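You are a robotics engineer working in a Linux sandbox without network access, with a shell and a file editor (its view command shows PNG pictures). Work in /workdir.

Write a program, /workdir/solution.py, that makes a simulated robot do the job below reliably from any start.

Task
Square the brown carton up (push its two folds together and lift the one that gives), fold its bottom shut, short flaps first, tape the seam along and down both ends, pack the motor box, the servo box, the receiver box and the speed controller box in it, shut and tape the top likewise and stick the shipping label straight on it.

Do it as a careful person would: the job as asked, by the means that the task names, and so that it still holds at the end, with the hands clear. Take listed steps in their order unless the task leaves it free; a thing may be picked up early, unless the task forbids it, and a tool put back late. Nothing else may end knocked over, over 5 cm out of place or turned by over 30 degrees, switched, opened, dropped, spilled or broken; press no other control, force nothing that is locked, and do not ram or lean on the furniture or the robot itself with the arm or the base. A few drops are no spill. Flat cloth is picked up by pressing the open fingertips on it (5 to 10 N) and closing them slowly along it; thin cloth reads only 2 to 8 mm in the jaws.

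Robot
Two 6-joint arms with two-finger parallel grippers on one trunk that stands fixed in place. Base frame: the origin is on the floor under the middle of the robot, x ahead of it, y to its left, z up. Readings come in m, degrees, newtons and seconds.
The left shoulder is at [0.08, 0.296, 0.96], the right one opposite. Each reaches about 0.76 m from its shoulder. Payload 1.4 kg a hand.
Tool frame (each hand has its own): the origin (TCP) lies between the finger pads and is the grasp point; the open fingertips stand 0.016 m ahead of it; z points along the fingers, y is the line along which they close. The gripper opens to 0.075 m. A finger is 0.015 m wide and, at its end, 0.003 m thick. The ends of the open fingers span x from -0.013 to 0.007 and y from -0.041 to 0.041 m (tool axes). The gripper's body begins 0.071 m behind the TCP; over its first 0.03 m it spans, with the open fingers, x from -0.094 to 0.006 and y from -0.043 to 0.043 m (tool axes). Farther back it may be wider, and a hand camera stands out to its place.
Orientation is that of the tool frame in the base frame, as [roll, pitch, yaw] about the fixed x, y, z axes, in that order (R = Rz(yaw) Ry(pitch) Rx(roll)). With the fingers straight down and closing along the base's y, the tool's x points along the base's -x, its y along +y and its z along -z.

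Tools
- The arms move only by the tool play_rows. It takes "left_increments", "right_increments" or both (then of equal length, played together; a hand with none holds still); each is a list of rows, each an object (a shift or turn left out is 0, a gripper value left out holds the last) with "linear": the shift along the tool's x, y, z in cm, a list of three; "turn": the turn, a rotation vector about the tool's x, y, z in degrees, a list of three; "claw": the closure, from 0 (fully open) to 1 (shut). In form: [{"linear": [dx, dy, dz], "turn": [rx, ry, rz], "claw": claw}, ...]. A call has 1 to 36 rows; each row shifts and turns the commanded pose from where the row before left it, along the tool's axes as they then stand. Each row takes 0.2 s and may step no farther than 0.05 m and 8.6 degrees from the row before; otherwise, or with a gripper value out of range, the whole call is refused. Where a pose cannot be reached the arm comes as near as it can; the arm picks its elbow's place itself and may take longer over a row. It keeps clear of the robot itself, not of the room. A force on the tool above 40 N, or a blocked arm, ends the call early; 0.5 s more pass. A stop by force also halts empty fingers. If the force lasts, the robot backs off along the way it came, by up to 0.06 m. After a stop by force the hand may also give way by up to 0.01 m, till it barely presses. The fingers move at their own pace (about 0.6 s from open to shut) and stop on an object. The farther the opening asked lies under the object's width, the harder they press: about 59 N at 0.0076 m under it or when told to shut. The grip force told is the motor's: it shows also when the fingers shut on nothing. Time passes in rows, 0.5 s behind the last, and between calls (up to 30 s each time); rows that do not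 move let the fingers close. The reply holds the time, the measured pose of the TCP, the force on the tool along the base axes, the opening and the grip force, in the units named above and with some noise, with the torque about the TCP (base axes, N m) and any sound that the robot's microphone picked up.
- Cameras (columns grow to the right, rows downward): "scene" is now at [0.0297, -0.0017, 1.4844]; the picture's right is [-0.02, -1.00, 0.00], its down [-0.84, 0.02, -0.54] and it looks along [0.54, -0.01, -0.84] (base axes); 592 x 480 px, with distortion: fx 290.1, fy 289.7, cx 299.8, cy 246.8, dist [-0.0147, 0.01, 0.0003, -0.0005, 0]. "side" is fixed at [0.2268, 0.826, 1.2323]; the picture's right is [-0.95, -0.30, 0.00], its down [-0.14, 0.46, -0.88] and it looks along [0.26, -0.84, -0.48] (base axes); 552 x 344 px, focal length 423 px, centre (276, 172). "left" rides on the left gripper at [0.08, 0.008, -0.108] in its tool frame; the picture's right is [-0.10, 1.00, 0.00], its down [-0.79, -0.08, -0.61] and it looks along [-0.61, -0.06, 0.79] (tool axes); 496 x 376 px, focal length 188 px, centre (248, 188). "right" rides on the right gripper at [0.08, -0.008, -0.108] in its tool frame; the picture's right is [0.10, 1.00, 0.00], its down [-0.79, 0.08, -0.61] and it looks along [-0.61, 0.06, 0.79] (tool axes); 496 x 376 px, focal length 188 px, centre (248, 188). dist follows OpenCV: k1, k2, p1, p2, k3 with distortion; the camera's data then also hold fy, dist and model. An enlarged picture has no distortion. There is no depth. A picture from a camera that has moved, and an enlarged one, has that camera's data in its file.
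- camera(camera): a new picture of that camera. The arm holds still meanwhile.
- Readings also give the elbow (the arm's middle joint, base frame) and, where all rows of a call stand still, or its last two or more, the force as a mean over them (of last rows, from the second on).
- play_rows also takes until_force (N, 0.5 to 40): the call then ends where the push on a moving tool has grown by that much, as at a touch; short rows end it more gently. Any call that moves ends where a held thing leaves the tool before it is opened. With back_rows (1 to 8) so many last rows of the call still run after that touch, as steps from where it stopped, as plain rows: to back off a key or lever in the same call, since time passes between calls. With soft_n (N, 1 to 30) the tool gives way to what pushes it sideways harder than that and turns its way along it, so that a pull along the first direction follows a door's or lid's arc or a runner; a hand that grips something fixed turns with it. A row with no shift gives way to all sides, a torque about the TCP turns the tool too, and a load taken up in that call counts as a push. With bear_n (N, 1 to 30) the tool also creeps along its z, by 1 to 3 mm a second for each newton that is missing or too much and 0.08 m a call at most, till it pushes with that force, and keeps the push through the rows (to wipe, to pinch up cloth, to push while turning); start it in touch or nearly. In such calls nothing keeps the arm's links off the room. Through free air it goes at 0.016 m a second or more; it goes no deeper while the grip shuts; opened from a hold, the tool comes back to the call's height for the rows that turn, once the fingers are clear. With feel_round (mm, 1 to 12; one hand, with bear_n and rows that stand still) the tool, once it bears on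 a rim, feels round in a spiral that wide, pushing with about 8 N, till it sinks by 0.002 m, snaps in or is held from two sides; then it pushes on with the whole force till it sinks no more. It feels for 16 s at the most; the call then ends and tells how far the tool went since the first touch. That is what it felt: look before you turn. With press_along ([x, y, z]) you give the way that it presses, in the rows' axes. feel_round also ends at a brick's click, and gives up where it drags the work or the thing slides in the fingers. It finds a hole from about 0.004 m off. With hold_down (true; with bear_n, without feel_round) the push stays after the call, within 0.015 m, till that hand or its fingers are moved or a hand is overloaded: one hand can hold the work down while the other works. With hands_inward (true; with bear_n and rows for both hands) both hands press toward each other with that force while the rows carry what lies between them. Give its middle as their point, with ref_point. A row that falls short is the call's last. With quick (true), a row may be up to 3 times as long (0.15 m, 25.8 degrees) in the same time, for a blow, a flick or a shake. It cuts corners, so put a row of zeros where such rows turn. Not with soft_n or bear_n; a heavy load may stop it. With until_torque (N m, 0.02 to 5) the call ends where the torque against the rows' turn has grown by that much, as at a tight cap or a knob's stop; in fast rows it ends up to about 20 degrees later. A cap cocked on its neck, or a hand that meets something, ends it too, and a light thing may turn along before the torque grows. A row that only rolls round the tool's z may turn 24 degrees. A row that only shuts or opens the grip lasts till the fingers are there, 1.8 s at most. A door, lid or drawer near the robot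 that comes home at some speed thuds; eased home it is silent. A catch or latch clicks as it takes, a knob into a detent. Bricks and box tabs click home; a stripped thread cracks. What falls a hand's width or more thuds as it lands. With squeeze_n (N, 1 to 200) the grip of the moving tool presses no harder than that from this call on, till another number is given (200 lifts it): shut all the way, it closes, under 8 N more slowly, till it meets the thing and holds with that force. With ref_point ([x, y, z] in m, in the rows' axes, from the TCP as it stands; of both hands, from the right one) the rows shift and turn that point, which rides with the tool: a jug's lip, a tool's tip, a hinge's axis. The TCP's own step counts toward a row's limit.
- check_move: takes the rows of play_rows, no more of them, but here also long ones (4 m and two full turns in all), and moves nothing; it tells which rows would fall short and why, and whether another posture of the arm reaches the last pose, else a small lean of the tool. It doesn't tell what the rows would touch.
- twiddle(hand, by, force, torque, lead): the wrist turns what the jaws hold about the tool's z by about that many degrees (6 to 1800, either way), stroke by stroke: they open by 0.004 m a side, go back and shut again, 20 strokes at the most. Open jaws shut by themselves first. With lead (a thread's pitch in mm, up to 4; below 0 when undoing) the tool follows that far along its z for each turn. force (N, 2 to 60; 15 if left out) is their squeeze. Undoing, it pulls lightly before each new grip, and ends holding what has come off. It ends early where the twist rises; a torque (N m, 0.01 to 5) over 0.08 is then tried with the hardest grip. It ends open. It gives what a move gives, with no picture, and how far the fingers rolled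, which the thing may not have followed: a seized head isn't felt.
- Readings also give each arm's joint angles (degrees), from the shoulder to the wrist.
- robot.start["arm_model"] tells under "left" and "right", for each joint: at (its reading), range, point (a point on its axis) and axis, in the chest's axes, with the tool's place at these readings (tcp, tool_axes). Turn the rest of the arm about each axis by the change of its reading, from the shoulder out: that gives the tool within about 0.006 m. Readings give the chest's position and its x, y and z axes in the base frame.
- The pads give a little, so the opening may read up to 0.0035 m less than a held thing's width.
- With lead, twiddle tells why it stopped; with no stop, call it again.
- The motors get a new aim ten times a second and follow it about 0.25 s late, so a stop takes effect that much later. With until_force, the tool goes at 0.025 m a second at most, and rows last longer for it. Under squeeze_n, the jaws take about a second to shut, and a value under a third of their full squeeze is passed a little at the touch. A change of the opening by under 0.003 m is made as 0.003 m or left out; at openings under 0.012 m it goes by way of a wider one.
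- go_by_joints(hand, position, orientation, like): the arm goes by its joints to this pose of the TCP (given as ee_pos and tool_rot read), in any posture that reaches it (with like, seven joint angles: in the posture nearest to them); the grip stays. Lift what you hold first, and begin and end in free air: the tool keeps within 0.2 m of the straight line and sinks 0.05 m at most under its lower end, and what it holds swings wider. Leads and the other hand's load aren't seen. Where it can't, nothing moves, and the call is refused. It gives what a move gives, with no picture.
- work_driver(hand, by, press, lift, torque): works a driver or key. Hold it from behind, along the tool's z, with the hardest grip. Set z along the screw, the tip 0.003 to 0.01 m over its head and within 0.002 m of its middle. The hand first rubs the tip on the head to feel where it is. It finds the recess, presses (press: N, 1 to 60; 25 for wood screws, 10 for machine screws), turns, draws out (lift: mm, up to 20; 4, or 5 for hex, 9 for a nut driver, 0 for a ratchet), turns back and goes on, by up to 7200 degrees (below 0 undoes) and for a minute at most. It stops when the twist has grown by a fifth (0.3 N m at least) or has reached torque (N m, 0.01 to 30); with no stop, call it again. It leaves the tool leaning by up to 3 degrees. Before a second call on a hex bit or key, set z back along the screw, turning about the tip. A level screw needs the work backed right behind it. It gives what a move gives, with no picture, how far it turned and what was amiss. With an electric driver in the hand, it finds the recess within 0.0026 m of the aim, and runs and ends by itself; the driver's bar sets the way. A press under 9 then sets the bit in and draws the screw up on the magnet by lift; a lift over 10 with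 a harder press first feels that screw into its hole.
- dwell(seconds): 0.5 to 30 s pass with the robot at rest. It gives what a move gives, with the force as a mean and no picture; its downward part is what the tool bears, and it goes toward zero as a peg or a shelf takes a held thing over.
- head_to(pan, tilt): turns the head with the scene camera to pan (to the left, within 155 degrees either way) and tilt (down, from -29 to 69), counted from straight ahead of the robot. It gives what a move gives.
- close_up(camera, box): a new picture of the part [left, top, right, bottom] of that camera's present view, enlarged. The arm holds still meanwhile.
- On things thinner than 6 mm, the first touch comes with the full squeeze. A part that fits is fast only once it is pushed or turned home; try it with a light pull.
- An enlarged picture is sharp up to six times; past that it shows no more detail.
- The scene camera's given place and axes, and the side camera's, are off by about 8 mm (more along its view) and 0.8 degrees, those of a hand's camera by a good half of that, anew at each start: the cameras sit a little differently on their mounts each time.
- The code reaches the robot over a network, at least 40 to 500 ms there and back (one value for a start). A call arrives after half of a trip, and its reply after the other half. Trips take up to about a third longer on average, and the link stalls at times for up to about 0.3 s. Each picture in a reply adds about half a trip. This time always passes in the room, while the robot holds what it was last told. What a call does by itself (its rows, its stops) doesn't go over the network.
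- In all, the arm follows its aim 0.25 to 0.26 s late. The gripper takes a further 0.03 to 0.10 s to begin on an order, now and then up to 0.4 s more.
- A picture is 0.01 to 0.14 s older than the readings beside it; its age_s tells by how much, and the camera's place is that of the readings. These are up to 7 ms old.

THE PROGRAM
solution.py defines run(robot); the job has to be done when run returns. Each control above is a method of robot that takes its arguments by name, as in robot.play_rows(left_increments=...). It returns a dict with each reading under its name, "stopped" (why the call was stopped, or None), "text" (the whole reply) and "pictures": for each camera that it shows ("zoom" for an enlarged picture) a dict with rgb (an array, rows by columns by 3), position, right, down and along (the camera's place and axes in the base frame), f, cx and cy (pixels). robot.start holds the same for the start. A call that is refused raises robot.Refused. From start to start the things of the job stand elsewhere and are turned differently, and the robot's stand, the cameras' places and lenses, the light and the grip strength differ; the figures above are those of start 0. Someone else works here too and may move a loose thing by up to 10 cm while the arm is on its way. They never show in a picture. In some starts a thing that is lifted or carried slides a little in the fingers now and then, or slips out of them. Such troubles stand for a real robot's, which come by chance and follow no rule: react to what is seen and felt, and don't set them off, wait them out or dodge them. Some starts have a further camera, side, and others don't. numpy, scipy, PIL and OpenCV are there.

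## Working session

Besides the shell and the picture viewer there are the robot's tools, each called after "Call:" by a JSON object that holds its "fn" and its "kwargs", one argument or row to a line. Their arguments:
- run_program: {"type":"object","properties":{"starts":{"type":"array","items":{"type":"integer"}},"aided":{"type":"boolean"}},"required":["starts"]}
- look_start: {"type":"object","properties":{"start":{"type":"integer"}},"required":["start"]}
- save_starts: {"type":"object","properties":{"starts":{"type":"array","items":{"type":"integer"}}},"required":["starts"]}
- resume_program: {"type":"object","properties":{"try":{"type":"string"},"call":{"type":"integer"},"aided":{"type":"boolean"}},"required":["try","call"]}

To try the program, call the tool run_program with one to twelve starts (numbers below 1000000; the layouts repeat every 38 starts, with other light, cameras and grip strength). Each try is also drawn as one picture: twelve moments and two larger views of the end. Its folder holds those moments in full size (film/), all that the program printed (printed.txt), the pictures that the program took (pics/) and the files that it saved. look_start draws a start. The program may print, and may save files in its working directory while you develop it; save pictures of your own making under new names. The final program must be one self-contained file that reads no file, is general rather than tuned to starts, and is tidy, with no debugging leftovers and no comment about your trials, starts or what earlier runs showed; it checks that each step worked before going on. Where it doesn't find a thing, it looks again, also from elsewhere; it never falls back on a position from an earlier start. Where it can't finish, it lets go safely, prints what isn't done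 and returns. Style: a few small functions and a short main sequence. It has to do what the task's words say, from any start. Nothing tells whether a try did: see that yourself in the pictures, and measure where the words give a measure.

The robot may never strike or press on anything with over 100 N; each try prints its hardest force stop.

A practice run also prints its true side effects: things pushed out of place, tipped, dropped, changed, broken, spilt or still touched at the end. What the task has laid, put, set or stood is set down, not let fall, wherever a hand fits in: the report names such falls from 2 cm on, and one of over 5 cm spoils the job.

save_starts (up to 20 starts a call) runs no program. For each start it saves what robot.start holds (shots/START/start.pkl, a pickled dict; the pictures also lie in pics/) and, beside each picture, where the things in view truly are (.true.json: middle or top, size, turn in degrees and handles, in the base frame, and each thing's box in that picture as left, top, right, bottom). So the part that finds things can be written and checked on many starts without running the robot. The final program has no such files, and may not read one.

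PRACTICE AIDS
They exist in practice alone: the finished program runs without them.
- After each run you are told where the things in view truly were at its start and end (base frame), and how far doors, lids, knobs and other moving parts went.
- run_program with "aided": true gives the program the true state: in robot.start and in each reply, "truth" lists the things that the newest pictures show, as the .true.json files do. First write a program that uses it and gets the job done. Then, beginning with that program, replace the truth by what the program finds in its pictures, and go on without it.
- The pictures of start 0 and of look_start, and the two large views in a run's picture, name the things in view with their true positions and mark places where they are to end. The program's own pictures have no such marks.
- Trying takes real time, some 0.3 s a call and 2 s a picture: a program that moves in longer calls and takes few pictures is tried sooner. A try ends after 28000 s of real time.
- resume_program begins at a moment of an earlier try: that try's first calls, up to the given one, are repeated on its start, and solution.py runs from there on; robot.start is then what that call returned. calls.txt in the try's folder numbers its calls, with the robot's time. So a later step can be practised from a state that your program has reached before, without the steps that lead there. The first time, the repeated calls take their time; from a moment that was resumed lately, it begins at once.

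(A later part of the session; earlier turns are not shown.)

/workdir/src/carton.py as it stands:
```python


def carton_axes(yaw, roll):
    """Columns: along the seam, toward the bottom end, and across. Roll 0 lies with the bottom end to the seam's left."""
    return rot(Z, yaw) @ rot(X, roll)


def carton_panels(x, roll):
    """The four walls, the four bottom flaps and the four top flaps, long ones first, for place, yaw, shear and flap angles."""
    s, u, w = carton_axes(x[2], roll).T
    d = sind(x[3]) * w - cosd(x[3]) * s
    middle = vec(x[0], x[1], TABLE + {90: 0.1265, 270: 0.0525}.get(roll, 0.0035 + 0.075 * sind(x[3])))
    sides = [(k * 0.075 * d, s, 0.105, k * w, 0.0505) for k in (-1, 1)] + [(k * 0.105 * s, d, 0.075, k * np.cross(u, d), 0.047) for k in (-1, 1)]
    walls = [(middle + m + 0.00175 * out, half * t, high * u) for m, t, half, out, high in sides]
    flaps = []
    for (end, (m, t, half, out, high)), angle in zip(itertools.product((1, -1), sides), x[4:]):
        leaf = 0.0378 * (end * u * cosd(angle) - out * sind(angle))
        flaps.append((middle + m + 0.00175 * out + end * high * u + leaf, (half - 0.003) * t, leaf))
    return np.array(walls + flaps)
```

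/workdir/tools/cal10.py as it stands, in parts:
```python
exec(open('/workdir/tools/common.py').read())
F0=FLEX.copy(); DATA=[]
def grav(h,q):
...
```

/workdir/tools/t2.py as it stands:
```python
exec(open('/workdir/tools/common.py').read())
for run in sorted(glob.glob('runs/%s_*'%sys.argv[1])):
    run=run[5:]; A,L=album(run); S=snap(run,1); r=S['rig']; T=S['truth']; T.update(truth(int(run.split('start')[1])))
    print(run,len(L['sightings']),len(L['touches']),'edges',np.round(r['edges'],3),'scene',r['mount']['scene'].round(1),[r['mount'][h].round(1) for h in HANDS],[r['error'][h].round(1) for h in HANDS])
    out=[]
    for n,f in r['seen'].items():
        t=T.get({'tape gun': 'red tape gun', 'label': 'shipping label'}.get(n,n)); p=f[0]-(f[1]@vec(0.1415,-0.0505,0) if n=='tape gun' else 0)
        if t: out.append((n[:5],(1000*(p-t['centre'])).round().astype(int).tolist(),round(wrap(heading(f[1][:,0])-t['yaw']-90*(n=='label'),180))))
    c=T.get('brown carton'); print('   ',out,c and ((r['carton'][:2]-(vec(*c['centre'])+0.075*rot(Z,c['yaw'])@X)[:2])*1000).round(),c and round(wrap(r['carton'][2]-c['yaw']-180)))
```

Call:
{"fn": "run_program", "kwargs": {
  "starts": [15,0,29,22,35],
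  "aided": true
}}

```text
start 15: the program ran to its end; ended at 243 s after 124 calls; force stops 0; side effects: none; picture: runs/077_start15/film.png
truly, at the start (base frame, m): brown carton middle [0.373, 0.127, 0.722], turned -94.0 degrees; motor box middle [0.569, -0.27, 0.739], turned -101.0 degrees; brown carton inside top [0.328, 0.13, 0.798], turned -94.0 degrees; servo box middle [0.447, -0.374, 0.735], turned 75.0 degrees; receiver box middle [0.429, -0.224, 0.732], turned 34.0 degrees; speed controller box middle [0.54, -0.132, 0.734], turned -75.0 degrees; shipping label middle [0.555, 0.377, 0.795], turned -91.0 degrees; brown carton left wall middle [0.375, 0.157, 0.728], turned to 2.0 degrees (shut 90.0, open 0.0); brown carton left bottom flap middle [0.29, 0.162, 0.728], turned to 0.0 degrees (shut 90.0, open 0.0); brown carton front bottom flap middle [0.284, 0.133, 0.722], turned to 0.0 degrees (shut 90.0, open 0.0); brown carton left top flap middle [0.46, 0.152, 0.728], turned to 0.0 degrees (shut 90.0, open 0.0); brown carton front top flap middle [0.462, 0.122, 0.722], turned to 0.0 degrees (shut 90.0, open 0.0); brown carton back wall middle [0.364, -0.022, 0.731], turned to 178.0 degrees (shut 90.0, open 0.0); brown carton back bottom flap middle [0.275, -0.017, 0.731], turned to 0.0 degrees (shut 90.0, open 0.0); brown carton back top flap middle [0.452, -0.028, 0.731], turned to 0.0 degrees (shut 90.0, open 0.0); brown carton right wall middle [0.362, -0.053, 0.724], turned to 2.0 degrees (shut 90.0, open 0.0)
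truly, at the end (base frame, m): brown carton middle [0.373, 0.127, 0.722], turned -94.0 degrees; motor box middle [0.569, -0.27, 0.739], turned -101.0 degrees; brown carton inside top [0.328, 0.13, 0.798], turned -94.0 degrees; servo box middle [0.447, -0.374, 0.735], turned 75.0 degrees; receiver box middle [0.429, -0.224, 0.732], turned 34.0 degrees; speed controller box middle [0.54, -0.132, 0.734], turned -75.0 degrees; shipping label middle [0.555, 0.377, 0.795], turned -91.0 degrees; hexacopter third motor middle [0.462, -0.719, 1.048], turned to -0.0 degrees (shut 0.0, open 360.0)
truly, parts that move: brown carton left wall turns from 90 (shut) to 0 (open) degrees: 2 at the start, 2 to 2 on the way, 2 at the end; brown carton left bottom flap turns from 90 (shut) to 0 (open) degrees: 0 at the start, 0 to 0 on the way, 0 at the end; brown carton front bottom flap turns from 90 (shut) to 0 (open) degrees: 0 at the start, 0 to 0 on the way, 0 at the end; brown carton left top flap turns from 90 (shut) to 0 (open) degrees: 0 at the start, 0 to 0 on the way, 0 at the end; brown carton front top flap turns from 90 (shut) to 0 (open) degrees: 0 at the start, 0 to 0 on the way, 0 at the end; brown carton back wall turns from 90 (shut) to 0 (open) degrees: 178 at the start, 178 to 178 on the way, 178 at the end; brown carton back bottom flap turns from 90 (shut) to 0 (open) degrees: 0 at the start, 0 to 0 on the way, 0 at the end; brown carton back top flap turns from 90 (shut) to 0 (open) degrees: 0 at the start, 0 to 0 on the way, 0 at the end
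== 1 calibrate done: call 124, clock 239, cpu 33

start 0: the program ran to its end; ended at 205 s after 113 calls; force stops 0; side effects: none; picture: runs/077_start0/film.png
truly, at the start (base frame, m): brown carton middle [0.41, 0.22, 0.722], turned -4.0 degrees; motor box middle [0.406, 0.032, 0.739], turned -177.0 degrees; brown carton inside top [0.407, 0.175, 0.798], turned -4.0 degrees; servo box middle [0.434, -0.137, 0.735], turned -73.0 degrees; receiver box middle [0.612, -0.155, 0.732], turned -17.0 degrees; speed controller box middle [0.387, -0.302, 0.734], turned 140.0 degrees; shipping label middle [0.557, 0.403, 0.795], turned -95.0 degrees; brown carton left wall middle [0.38, 0.222, 0.728], turned to 2.0 degrees (shut 90.0, open 0.0); brown carton left top flap middle [0.387, 0.307, 0.728], turned to 0.0 degrees (shut 90.0, open 0.0); brown carton left bottom flap middle [0.374, 0.137, 0.728], turned to 0.0 degrees (shut 90.0, open 0.0); hexacopter third motor middle [0.462, -0.669, 1.048], turned to -0.0 degrees (shut 0.0, open 360.0); brown carton front top flap middle [0.417, 0.308, 0.722], turned to 0.0 degrees (shut 90.0, open 0.0); brown carton front bottom flap middle [0.404, 0.131, 0.722], turned to 0.0 degrees (shut 90.0, open 0.0); brown carton back wall middle [0.56, 0.208, 0.731], turned to 178.0 degrees (shut 90.0, open 0.0); brown carton back top flap middle [0.567, 0.297, 0.731], turned to 0.0 degrees (shut 90.0, open 0.0); brown carton back bottom flap middle [0.553, 0.12, 0.731], turned to 0.0 degrees (shut 90.0, open 0.0)
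truly, at the end (base frame, m): brown carton middle [0.41, 0.22, 0.722], turned -4.0 degrees; motor box middle [0.406, 0.032, 0.739], turned -177.0 degrees; brown carton inside top [0.407, 0.175, 0.798], turned -4.0 degrees; servo box middle [0.434, -0.137, 0.735], turned -73.0 degrees; receiver box middle [0.612, -0.155, 0.732], turned -17.0 degrees; speed controller box middle [0.387, -0.302, 0.734], turned 140.0 degrees; shipping label middle [0.557, 0.403, 0.795], turned -95.0 degrees; hexacopter third motor middle [0.462, -0.669, 1.048], turned to -0.0 degrees (shut 0.0, open 360.0)
truly, parts that move: brown carton left wall turns from 90 (shut) to 0 (open) degrees: 2 at the start, 2 to 2 on the way, 2 at the end; brown carton left top flap turns from 90 (shut) to 0 (open) degrees: 0 at the start, 0 to 0 on the way, 0 at the end; brown carton left bottom flap turns from 90 (shut) to 0 (open) degrees: 0 at the start, 0 to 0 on the way, 0 at the end; hexacopter third motor turns from 0 (shut) to 360 (open) degrees: -0 at the start, -0 to -0 on the way, -0 at the end; brown carton front top flap turns from 90 (shut) to 0 (open) degrees: 0 at the start, 0 to 0 on the way, 0 at the end; brown carton front bottom flap turns from 90 (shut) to 0 (open) degrees: 0 at the start, 0 to 0 on the way, 0 at the end; brown carton back wall turns from 90 (shut) to 0 (open) degrees: 178 at the start, 178 to 178 on the way, 178 at the end; brown carton back top flap turns from 90 (shut) to 0 (open) degrees: 0 at the start, 0 to 0 on the way, 0 at the end
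== 1 calibrate done: call 113, clock 202, cpu 34

start 29: the program ran to its end; ended at 234 s after 142 calls; force stops 0; side effects: none; picture: runs/077_start29/film.png
truly, at the start (base frame, m): brown carton middle [0.475, 0.235, 0.722], turned -90.0 degrees; motor box middle [0.482, -0.206, 0.739], turned -13.0 degrees; brown carton inside top [0.43, 0.235, 0.798], turned -90.0 degrees; servo box middle [0.423, -0.097, 0.735], turned -47.0 degrees; receiver box middle [0.584, -0.14, 0.732], turned -150.0 degrees; speed controller box middle [0.658, 0.162, 0.734], turned -105.0 degrees; shipping label middle [0.61, 0.43, 0.795], turned -90.0 degrees; brown carton left bottom flap middle [0.39, 0.265, 0.728], turned to 0.0 degrees (shut 90.0, open 0.0); brown carton front bottom flap middle [0.386, 0.235, 0.722], turned to 0.0 degrees (shut 90.0, open 0.0); brown carton left wall middle [0.475, 0.265, 0.728], turned to 2.0 degrees (shut 90.0, open 0.0); brown carton back bottom flap middle [0.386, 0.085, 0.731], turned to 0.0 degrees (shut 90.0, open 0.0); brown carton right bottom flap middle [0.39, 0.055, 0.724], turned to -0.0 degrees (shut 90.0, open 0.0); brown carton left top flap middle [0.56, 0.265, 0.728], turned to 0.0 degrees (shut 90.0, open 0.0); brown carton back wall middle [0.475, 0.085, 0.731], turned to 178.0 degrees (shut 90.0, open 0.0); brown carton front top flap middle [0.564, 0.235, 0.722], turned to 0.0 degrees (shut 90.0, open 0.0); brown carton right wall middle [0.475, 0.055, 0.724], turned to 2.0 degrees (shut 90.0, open 0.0)
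truly, at the end (base frame, m): brown carton middle [0.475, 0.235, 0.722], turned -90.0 degrees; motor box middle [0.482, -0.206, 0.739], turned -13.0 degrees; brown carton inside top [0.43, 0.235, 0.798], turned -90.0 degrees; servo box middle [0.423, -0.097, 0.735], turned -47.0 degrees; receiver box middle [0.584, -0.14, 0.732], turned -150.0 degrees; speed controller box middle [0.658, 0.162, 0.734], turned -105.0 degrees; shipping label middle [0.61, 0.43, 0.795], turned -90.0 degrees; hexacopter third motor middle [0.512, -0.669, 1.048], turned to -0.0 degrees (shut 0.0, open 360.0)
truly, parts that move: brown carton left bottom flap turns from 90 (shut) to 0 (open) degrees: 0 at the start, 0 to 0 on the way, 0 at the end; brown carton front bottom flap turns from 90 (shut) to 0 (open) degrees: 0 at the start, 0 to 0 on the way, 0 at the end; brown carton left wall turns from 90 (shut) to 0 (open) degrees: 2 at the start, 2 to 2 on the way, 2 at the end; brown carton back bottom flap turns from 90 (shut) to 0 (open) degrees: 0 at the start, 0 to 0 on the way, 0 at the end; brown carton right bottom flap turns from 90 (shut) to 0 (open) degrees: -0 at the start, -0 to -0 on the way, -0 at the end; brown carton left top flap turns from 90 (shut) to 0 (open) degrees: 0 at the start, 0 to 0 on the way, 0 at the end; brown carton back wall turns from 90 (shut) to 0 (open) degrees: 178 at the start, 178 to 178 on the way, 178 at the end; brown carton front top flap turns from 90 (shut) to 0 (open) degrees: 0 at the start, 0 to 0 on the way, 0 at the end
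== 1 calibrate done: call 142, clock 232, cpu 35

start 22: the program ran to its end; ended at 260 s after 138 calls; force stops 0; side effects: none; picture: runs/077_start22/film.png
truly, at the start (base frame, m): motor box middle [0.41, -0.378, 0.739], turned 68.0 degrees; brown carton inside top [0.457, 0.159, 0.798], turned -98.0 degrees; servo box middle [0.549, -0.306, 0.735], turned 40.0 degrees; receiver box middle [0.392, -0.283, 0.732], turned -147.0 degrees; speed controller box middle [0.395, -0.175, 0.734], turned -170.0 degrees; shipping label middle [0.639, 0.317, 0.795], turned -92.0 degrees; brown carton right bottom flap middle [0.392, -0.014, 0.724], turned to -0.0 degrees (shut 90.0, open 0.0); brown carton back bottom flap middle [0.392, 0.017, 0.731], turned to 0.0 degrees (shut 90.0, open 0.0); brown carton right wall middle [0.476, -0.025, 0.724], turned to 2.0 degrees (shut 90.0, open 0.0); brown carton back wall middle [0.48, 0.005, 0.731], turned to 178.0 degrees (shut 90.0, open 0.0); brown carton right top flap middle [0.561, -0.037, 0.724], turned to -0.0 degrees (shut 90.0, open 0.0); brown carton back top flap middle [0.568, -0.007, 0.731], turned to 0.0 degrees (shut 90.0, open 0.0); brown carton front bottom flap middle [0.413, 0.165, 0.722], turned to 0.0 degrees (shut 90.0, open 0.0); brown carton left bottom flap middle [0.421, 0.195, 0.728], turned to 0.0 degrees (shut 90.0, open 0.0); red tape gun middle [0.571, 0.482, 0.749], turned 8.0 degrees; brown carton left wall middle [0.505, 0.183, 0.728], turned to 2.0 degrees (shut 90.0, open 0.0)
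truly, at the end (base frame, m): motor box middle [0.41, -0.378, 0.739], turned 68.0 degrees; brown carton inside top [0.457, 0.159, 0.798], turned -98.0 degrees; servo box middle [0.549, -0.306, 0.735], turned 40.0 degrees; receiver box middle [0.392, -0.283, 0.732], turned -147.0 degrees; speed controller box middle [0.395, -0.175, 0.734], turned -170.0 degrees; shipping label middle [0.639, 0.317, 0.795], turned -92.0 degrees
truly, parts that move: brown carton right bottom flap turns from 90 (shut) to 0 (open) degrees: -0 at the start, -0 to -0 on the way, -0 at the end; brown carton back bottom flap turns from 90 (shut) to 0 (open) degrees: 0 at the start, 0 to 0 on the way, 0 at the end; brown carton right wall turns from 90 (shut) to 0 (open) degrees: 2 at the start, 2 to 2 on the way, 2 at the end; brown carton back wall turns from 90 (shut) to 0 (open) degrees: 178 at the start, 178 to 178 on the way, 178 at the end; brown carton right top flap turns from 90 (shut) to 0 (open) degrees: -0 at the start, -0 to -0 on the way, -0 at the end; brown carton back top flap turns from 90 (shut) to 0 (open) degrees: 0 at the start, 0 to 0 on the way, 0 at the end; brown carton front bottom flap turns from 90 (shut) to 0 (open) degrees: 0 at the start, 0 to 0 on the way, 0 at the end; brown carton left bottom flap turns from 90 (shut) to 0 (open) degrees: 0 at the start, 0 to 0 on the way, 0 at the end
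== 1 calibrate done: call 138, clock 256, cpu 33

start 35: the program ran to its end; ended at 247 s after 140 calls; force stops 13, the hardest at 53 N; side effects: spares label is still touched; picture: runs/077_start35/film.png
truly, at the start (base frame, m): brown carton middle [0.475, 0.235, 0.722], turned -90.0 degrees; motor box middle [0.338, -0.217, 0.739], turned 102.0 degrees; brown carton inside top [0.43, 0.235, 0.798], turned -90.0 degrees; servo box middle [0.642, -0.065, 0.735], turned 142.0 degrees; receiver box middle [0.544, -0.205, 0.732], turned -90.0 degrees; speed controller box middle [0.515, -0.11, 0.734], turned 2.0 degrees; shipping label middle [0.61, 0.43, 0.795], turned -90.0 degrees; hexacopter third motor middle [0.512, -0.669, 1.048], turned to -0.0 degrees (shut 0.0, open 360.0); brown carton left bottom flap middle [0.39, 0.265, 0.728], turned to 0.0 degrees (shut 90.0, open 0.0); brown carton front bottom flap middle [0.386, 0.235, 0.722], turned to 0.0 degrees (shut 90.0, open 0.0); brown carton left wall middle [0.475, 0.265, 0.728], turned to 2.0 degrees (shut 90.0, open 0.0); brown carton back bottom flap middle [0.386, 0.085, 0.731], turned to 0.0 degrees (shut 90.0, open 0.0); brown carton right bottom flap middle [0.39, 0.055, 0.724], turned to -0.0 degrees (shut 90.0, open 0.0); brown carton back wall middle [0.475, 0.085, 0.731], turned to 178.0 degrees (shut 90.0, open 0.0); brown carton left top flap middle [0.56, 0.265, 0.728], turned to 0.0 degrees (shut 90.0, open 0.0); brown carton right wall middle [0.475, 0.055, 0.724], turned to 2.0 degrees (shut 90.0, open 0.0)
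truly, at the end (base frame, m): brown carton middle [0.475, 0.235, 0.722], turned -90.0 degrees; motor box middle [0.338, -0.217, 0.739], turned 102.0 degrees; brown carton inside top [0.43, 0.235, 0.798], turned -90.0 degrees; servo box middle [0.642, -0.065, 0.735], turned 142.0 degrees; receiver box middle [0.544, -0.205, 0.732], turned -90.0 degrees; speed controller box middle [0.515, -0.11, 0.734], turned 2.0 degrees; shipping label middle [0.087, 0.53, 0.948], turned 88.0 degrees; hexacopter third motor middle [0.512, -0.669, 1.048], turned to -0.0 degrees (shut 0.0, open 360.0)
truly, parts that move: hexacopter third motor turns from 0 (shut) to 360 (open) degrees: -0 at the start, -0 to -0 on the way, -0 at the end; brown carton left bottom flap turns from 90 (shut) to 0 (open) degrees: 0 at the start, 0 to 0 on the way, 0 at the end; brown carton front bottom flap turns from 90 (shut) to 0 (open) degrees: 0 at the start, 0 to 0 on the way, 0 at the end; brown carton left wall turns from 90 (shut) to 0 (open) degrees: 2 at the start, 2 to 2 on the way, 2 at the end; brown carton back bottom flap turns from 90 (shut) to 0 (open) degrees: 0 at the start, 0 to 0 on the way, 0 at the end; brown carton right bottom flap turns from 90 (shut) to 0 (open) degrees: -0 at the start, -0 to -0 on the way, -0 at the end; brown carton back wall turns from 90 (shut) to 0 (open) degrees: 178 at the start, 178 to 178 on the way, 178 at the end; brown carton left top flap turns from 90 (shut) to 0 (open) degrees: 0 at the start, 0 to 0 on the way, 0 at the end
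   #80 calibrate stopped in row 3 (left hand): the arm was blocked (hand on something outside); the commanded pose is now the measured one
   #81 calibrate stopped in row 4 (left hand): the force on the tool passed its limit at 51 N (the readings are from after the stop); the commanded
   #82 calibrate stopped in row 4 (left hand): the force on the tool passed its limit at 49 N (the readings are from after the stop); the commanded
   #83 calibrate stopped in row 4 (left hand): the force on the tool passed its limit at 49 N (the readings are from after the stop); the commanded
   #84 calibrate stopped in row 3 (left hand): the force on the tool passed its limit at 48 N (the readings are from after the stop); the commanded
   #85 calibrate stopped in row 3 (left hand): the force on the tool passed its limit at 45 N (the readings are from after the stop); the commanded
   #86 calibrate stopped in row 3 (left hand): the force on the tool passed its limit at 47 N (the readings are from after the stop); the commanded
   #87 calibrate stopped in row 3 (left hand): the force on the tool passed its limit at 46 N (the readings are from after the stop); the commanded
   #88 calibrate stopped in row 3 (left hand): the force on the tool passed its limit at 50 N (the readings are from after the stop); the commanded
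   #89 calibrate stopped in row 4 (left hand): the force on the tool passed its limit at 49 N (the readings are from after the stop); the commanded
   #90 calibrate stopped in row 4 (left hand): the force on the tool passed its limit at 51 N (the readings are from after the stop); the commanded
   #91 calibrate stopped in row 4 (left hand): the force on the tool passed its limit at 53 N (the readings are from after the stop); the commanded
   #92 calibrate stopped in row 4 (left hand): the force on the tool passed its limit at 44 N (the readings are from after the stop); the commanded
   #93 calibrate stopped in row 4 (left hand): the force on the tool passed its limit at 52 N (the readings are from after the stop); the commanded
FAILED in calibrate call 140 File "solution.py", line 391, in spot_label | File "solution.py", line 276, in __init__ | File "solution.py", line 275, in blurred
```

```bash
cd /workdir; python3 tools/t2.py 077 | sed 's/array//g'; sed -i "s/075_/077_/; s/felt\/4/felt\/0.6/; s/-TABLE) for h,q,g,z/-z) for h,q,g,z/; s/^F0=FLEX.copy()/F0=FLEX.copy()/" tools/cal10.py; python3 tools/cal10.py
```

```text
077_start0 24 4 edges [ 0.24  -0.436  0.78 ] scene [ -0.    0.5  -0.2   7.    2.3 -16.3] [([ 0. , -0. , -0.1, -3. ,  0.9,  3.1]), ([-0.1,  0.1,  0.2,  4.5,  0.9, -1.9])] [([ 0.2, -0.8,  0.4,  1.7, -0.2,  0.9, -4. , -1.9, -1. ]), ([ 0.8, -0.6,  0.1,  1.9,  3.2,  2.3, -7.6, -2.1, -0.8])]
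    [('label', [-16, -9, 0], 0), ('motor', [-18, -5, 0], 1), ('servo', [-20, -4, 0], 0), ('recei', [-20, -6, 0], -1), ('speed', [-21, -4, 0], -1)] [-16.  -8.] -1
077_start15 24 4 edges [ 0.252 -0.48   0.76 ] scene [-0.4  0.5  0.6  8.2  2.3 -1.3] [([ 0.2,  0. , -0.2, -0.9, -0.9,  4.8]), ([ 0. ,  0. , -0.2,  5.1,  1.1, -4.6])] [([ 0.6, -0.5, -0.2, -1.5,  1.8, -1.3, -6.9, -3.5,  1.1]), ([-0.2, -0.8, -0. , -1.2,  0.3,  1.2, -6.1, -0.6, -0.4])]
    [('label', [-5, -4, 0], -1), ('motor', [-5, 1, 0], -1), ('servo', [-4, 3, 0], 1), ('recei', [-3, 1, 0], 0), ('speed', [-5, 0, 0], -1)] [-1. -1.] 0
077_start22 24 4 edges [ 0.284 -0.532  0.656] scene [ 0.5  1.5 -0.1  2.8  3.3 11.1] [([-0.3, -0. ,  0.4, -5.9,  0.6,  7. ]), ([ 0.1, -0. , -0.2, -3.6,  1.3,  4.8])] [([ 0.1, -0.5,  0.8, -0. ,  1.1,  0.2, -7.4, -6.1,  3.5]), ([-0.1, -0.3,  0.8,  2. ,  0.7, -0.1,  1.9, -0. ,  3.8])]
    [('tape ', [-24, -11, 0], -2), ('label', [-21, -6, 0], 0), ('motor', [-14, -3, 0], 0), ('servo', [-17, 0, 0], 1), ('recei', [-16, -3, 0], 1), ('speed', [-14, -3, 0], 0)] [-14.  -4.] 0
077_start29 24 4 edges [ 0.292 -0.424  0.8  ] scene [-0.1  1.5  0.1  2.  -1.9 22.8] [([ 0.1,  0.1, -0.3, -2.5,  3.4,  8.7]), ([-0.1, -0. , -0. , -2.2,  2.5, -0.2])] [([-0. , -0.8,  0.3,  3.8, -0.2,  2.1,  8.4,  3.8, -2.9]), ([  0.6,  -0.6,  -0.3,  -1.8,   1.1,   1.6, -14.9,  -0.5,   0.5])]
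    [('label', [-16, -1, 0], 0), ('motor', [-11, 6, 0], 90), ('servo', [-10, 2, 0], 0), ('recei', [-7, 2, 0], 0), ('speed', [-16, 2, 0], 0)] [-10.   2.] 0Traceback (most recent call last):
  File "/workdir/tools/t2.py", line 3, in <module>
    run=run[5:]; A,L=album(run); S=snap(run,1); r=S['rig']; T=S['truth']; T.update(truth(int(run.split('start')[1])))
                                   ~~~~^^^^^^^
  File "<string>", line 35, in snap
IndexError: list index out of range
Traceback (most recent call last):
  File "/workdir/tools/cal10.py", line 11, in <module>
    run=run[5:]; A,L=album(run); S=snap(run,1); r=S['rig']; T=S['truth']; T.update(truth(int(run.split('start')[1])))
                                   ~~~~^^^^^^^
  File "<string>", line 35, in snap
IndexError: list index out of range
```

```bash
cd /workdir && cat build.sh && wc -l src/*.py && cat src/base.py src/body.py
```

```text
#!/bin/sh
# build.sh [python line for the harness]
cd /workdir; cat src/base.py src/body.py src/see.py src/carton.py src/rig.py src/look.py src/steps.py src/harness.py > solution.py; echo "$1" >> solution.py; python3 -m py_compile solution.py; date
  127 src/base.py
   77 src/body.py
   19 src/carton.py
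   76 src/dev.py
  119 src/dev_old.py
   55 src/harness.py
  159 src/look.py
  181 src/rig.py
  226 src/see.py
    1 src/steps.py
   75 src/vision0.py
 1115 total
import itertools

import numpy as np
import cv2
from scipy.optimize import least_squares
from scipy.spatial.distance import cdist
from scipy.spatial.transform import Rotation, Slerp

TABLE = 0.72
HANDS = ("left", "right")
OTHER = {"left": "right", "right": "left"}
SIDE = {"left": 1.0, "right": -1.0}
X, Y, Z = np.eye(3)
DOWN = np.diag([-1.0, 1.0, -1.0])
CUBE = np.array([(i, j, k) for i in (-1, 1) for j in (-1, 1) for k in (-1, 1)], float)
# name: half sizes, and the hue, its spread and the least saturation of the colour
BOXES = {"motor box": ((0.028, 0.026, 0.019), (221, 22, 0.3)),
         "servo box": ((0.0375, 0.0225, 0.015), (358, 13, 0.45)),
         "receiver box": ((0.040, 0.024, 0.012), (280, 35, 0.25)),
         "speed controller box": ((0.045, 0.025, 0.014), (21, 10, 0.64))}
LABEL = np.array([0.057, 0.038, 0.0])
FEEDER_TOP = 0.795
E0, G0 = 0.02, 0.06
# the tape gun, in axes at its roller: x from the handle to the roller, y toward the roll
HUB_PLACE = np.array([-0.105, 0.061, 0.0])
GUN_BLOCKS = np.array([((-0.105, 0.061, 0), (0.062, 0.062, 0.03)), ((-0.225, 0.033, 0), (0.07, 0.012, 0.018)), ((-0.02, 0.02, 0), (0.04, 0.045, 0.03))])
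OPEN = 0.075
TIP = np.array([0.0005, 0.0, 0.0155])
FINGER = np.array([(x, y, z) for xs, thick, z in (((-0.0048, 0.0058), 0.0021, 0.015), ((-0.0267, 0.006), 0.0066, -0.01))
                   for x in xs for y in (0.0004, 0.0004 + thick)])
STIFFNESS = np.array([350.0, 400, 350, 14, 14, 12])
FLEX = np.array([0, -0.08, -0.01, -0.7, -0.3, 0])
JOINT_LOW = np.array([-148.0, -88, 22, -88, 2, -118])
JOINT_HIGH = np.array([173.0, 118, 175, 88, 178, 118])
CAMERA_DOUBT = np.array([0.6, 0.6, 0.6, 6, 6, 6])
ARM_DOUBT = np.array([0.7, 0.7, 0.7, 2.5, 2.5, 2.5, 8, 8, 8])
# postures: out of the head camera's way, and those in which the fingertips stand out against the table
AWAY = np.array([-85.0, 0, 95, 80, 90, 0])
SHOWN = [(2, 44, 91, 38, 39, 53), (15, 57, 70, 75, 54, 14), (35, 34, 65, 72, 68, 1), (2, 47, 91, 54, 17, 7),
         (14, -13, 145, -6, 33, -61), (4, 6, 139, -16, 31, 41), (-1, 14, 149, -34, 23, 55), (14, 45, 71, 64, 83, 89),
         (79, 44, 83, 16, 168, -41), (75, 65, 62, 9, 157, -47), (59, 58, 109, -67, 143, -106), (71, 21, 139, -8, 163, -81)]


class Trouble(Exception):
    """A step could not be done."""


def sind(degrees):
    return np.sin(np.radians(degrees))


def cosd(degrees):
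    return np.cos(np.radians(degrees))


def vec(*a):
    return np.array(a, float)


def unit(v):
    return np.asarray(v, float) / np.linalg.norm(v)


def rot(axis, degrees):
    return Rotation.from_rotvec(np.multiply.outer(np.radians(degrees), unit(axis))).as_matrix()


def turn_of(R):
    return Rotation.from_matrix(R).as_rotvec(degrees=True)


def heading(v):
    return np.degrees(np.arctan2(v[1], v[0]))


def wrap(a, period=360.0):
    return (a + period / 2) % period - period / 2


def frame(z, x=None, y=None):
    """Tool orientation with the fingers along z and its x (or y) axis as near as possible to the one given."""
    z = unit(z)
    if x is None:
        x = np.cross(y, z)
    x = unit(x - (x @ z) * z)
    return np.column_stack([x, np.cross(z, x), z])


def joints_for(hand, p, R):
    """The six joint angles for a tool pose; the arm is stretched out when it is too far."""
    s = SIDE[hand]
    w = p - 0.1663 * R[:, 2] - 0.044 * R[:, 0] - vec(0.06, 0.3 * s, 0.96)
    pan = np.degrees(np.arctan2(w[1], w[0]))
    local = rot(Z, -pan) @ R
    swing = np.degrees(np.arcsin(np.clip(local[1, 2], -1, 1)))
    pitch = np.arctan2(-local[2, 2], local[0, 2])
    rest = (rot(Y, np.degrees(pitch)) @ rot(Z, swing)).T @ local
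    roll = np.degrees(np.arctan2(rest[2, 1], rest[1, 1]))
    r, h = np.hypot(w[0], w[1]) - 0.02 - 0.074 * np.cos(pitch), w[2] + 0.074 * np.sin(pitch)
    upper, fore = 0.264, np.hypot(0.245, 0.06)
    bend = np.arccos(np.clip((r * r + h * h - upper ** 2 - fore ** 2) / (2 * upper * fore), -1, 1))
    shoulder = np.degrees(np.arctan2(r, h) - np.arctan2(fore * np.sin(bend), upper + fore * np.cos(bend)))
    elbow = np.degrees(bend + np.arctan2(0.06, 0.245))
    return vec(-s * pan, shoulder, elbow, np.degrees(pitch) - shoulder - elbow + 90, 90 + s * swing, -s * roll)


def margin(q):
    """Degrees left to the nearest limit of a joint."""
    return min((q - JOINT_LOW).min(), (JOINT_HIGH - q).min())


def links(hand, q):
    """Origins and axes of the upper arm, the forearm, the wrist link and the tool, for one or many postures."""
    s, q = SIDE[hand], np.transpose(q)
    plane = rot(Z, -s * q[0])
    upper = plane @ rot(Y, q[1])
    fore = upper @ rot(Y, q[2] - 90)
    link = fore @ rot(Y, q[3])
    R = link @ rot(Z, s * (q[4] - 90)) @ rot(Y, 90) @ rot(Z, -s * q[5])
    elbow = vec(0.06, 0.3 * s, 0.96) + plane @ (0.02 * X) + upper @ (0.264 * Z)
    knuckle = elbow + fore @ vec(0.245, 0, 0.06)
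    wrist = knuckle + link @ (0.074 * X)
    return (elbow, upper), (knuckle, fore), (wrist, link), (wrist + R @ vec(0.044, 0, 0.1663), R)


def pose_at(hand, q):
    return links(hand, q)[-1]


LEVEL = np.eye(3)
TABLE_BLOCK = vec(0.6, 0.1, 0.36), LEVEL, vec(0.5, 0.8, 0.36)
FIXED = [(vec(0.04, 0, 0.5), LEVEL, vec(0.123, 0.44, 0.358)), (vec(-0.06, 0, 1.2), LEVEL, vec(0.04, 0.04, 0.4)),
         (vec(0.045, 0.3, 0.9), LEVEL, vec(0.062, 0.062, 0.052)), (vec(0.045, -0.3, 0.9), LEVEL, vec(0.062, 0.062, 0.052)),
         (vec(0.75, -0.8, 1.0), LEVEL, vec(0.3, 0.24, 0.5)), (vec(1.1, 0, 1.0), LEVEL, vec(0.2, 1.0, 0.5))]
UNKNOWN = [(vec(0.6, 0.1, 0.38), LEVEL, vec(0.45, 0.8, 0.385)), (vec(0.6, 0.5, 0.4), LEVEL, vec(0.28, 0.3, 0.4)),
           (vec(0.8, 0.05, 0.85), LEVEL, vec(0.18, 0.4, 0.13))]


def arm_balls(hand, q, gap=0.0, load=()):
    """The arm in one or many postures as balls (x, y, z, radius), fingers first, with what it holds last."""
    tool = [(-0.003, y * (gap / 2 + 0.002), 0.010, 0.006) for y in (-1, 1)]
    tool += [(x, y * (gap / 2 + 0.003), z, 0.010) for y in (-1, 1)
             for x, z in ((-0.005, -0.008), (-0.004, -0.03), (-0.024, -0.03), (-0.004, -0.055), (-0.03, -0.055), (-0.052, -0.055))]
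    tool += [(x, y, -0.086, 0.017) for x in (-0.011, -0.044, -0.077) for y in (-0.028, 0, 0.028)]
    tool += [(-0.044, 0, z, 0.033) for z in (-0.115, -0.14, -0.166)]
    tool += [(0.02, 0, -0.125, 0.008), (0.05, 0, -0.122, 0.008), (0.088, 0, -0.118, 0.02)]
    wrist = [(0, 0, 0.062, 0.038), (-0.04, 0, 0.045, 0.035), (-0.074, 0, 0, 0.045)]
    fore = [(-t, 0, 0, 0.04) for t in (0.05, 0.1, 0.15, 0.2)]
    upper = [(0, 0, 0, 0.05), (0, 0, -0.08, 0.045)]
    frames = links(hand, np.atleast_2d(q))
    balls = []
    for k, local in ((3, tool), (2, wrist), (1, fore), (0, upper), (3, load)):
        (p, R), local = frames[k], np.reshape(local, (-1, 4))
        middles = p[:, None] + local[:, :3] @ R.transpose(0, 2, 1)
        balls.append(np.concatenate([middles, np.broadcast_to(local[:, 3:], middles.shape[:2] + (1,))], axis=2))
    return np.concatenate(balls, axis=1)


def clearance(balls, blocks, others=None):
    """For each posture, the least distance from its balls to any block (middle, axes, half sizes) or other ball."""
    least = np.ones(balls.shape[:-1])
    for middle, axes, half in blocks:
        out = np.abs((balls[..., :3] - middle) @ axes) - half
        least = np.minimum(least, np.linalg.norm(np.maximum(out, 0), axis=-1) + np.minimum(out.max(axis=-1), 0))
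    if others is not None:
        apart = cdist(balls[..., :3].reshape(-1, 3), others[:, :3]) - others[:, 3]
        least = np.minimum(least, apart.min(axis=1).reshape(least.shape))
    return (least - balls[..., 3]).min(axis=-1)


def stride(a, b, step=2.0):
    return np.linspace(a, b, int(np.abs(b - a).max() / step) + 2)


def find_route(start, goal, room, keep=0.025):
    """Postures from start to goal, joined by straight lines in the joints, along which room(postures) stays clear."""
    ends = np.array([start, goal])
    tight = np.minimum(room(ends) - 0.002, keep)

    def free(a, b):
        way = stride(a, b)
        need = np.min([t + 0.0008 * np.abs(way - end).max(axis=1) for t, end in zip(tight, ends)], axis=0)
        return (room(way) >= np.minimum(need, keep)).all()
    if free(start, goal):
        return [start, goal]
    dice = np.random.default_rng(0)
    trees = [[start]], [[goal]]
    for turn in range(1500):
        grown, other = trees[turn % 2], trees[1 - turn % 2]
        aim = np.clip(start + (goal - start) * dice.uniform() + dice.normal(0, 15 + turn / 25, 6), JOINT_LOW + 8, JOINT_HIGH - 8)
        way = min(grown, key=lambda w: np.linalg.norm(w[-1] - aim))
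        aim = way[-1] + (aim - way[-1]) * min(1, 30 / np.linalg.norm(aim - way[-1]))
        if not free(way[-1], aim):
            continue
        grown.append(way + [aim])
        back = min(other, key=lambda w: np.linalg.norm(w[-1] - aim))
        if free(aim, back[-1]):
            way = (way + [aim] + back[::-1])[::1 - 2 * (turn % 2)]
            short, k = [start], 0
            while k < len(way) - 1:
                k = next(j for j in range(len(way) - 1, k, -1) if j == k + 1 or free(way[k], way[j]))
                short.append(way[k])
            return short
    raise Trouble("no free way for the arm")
```

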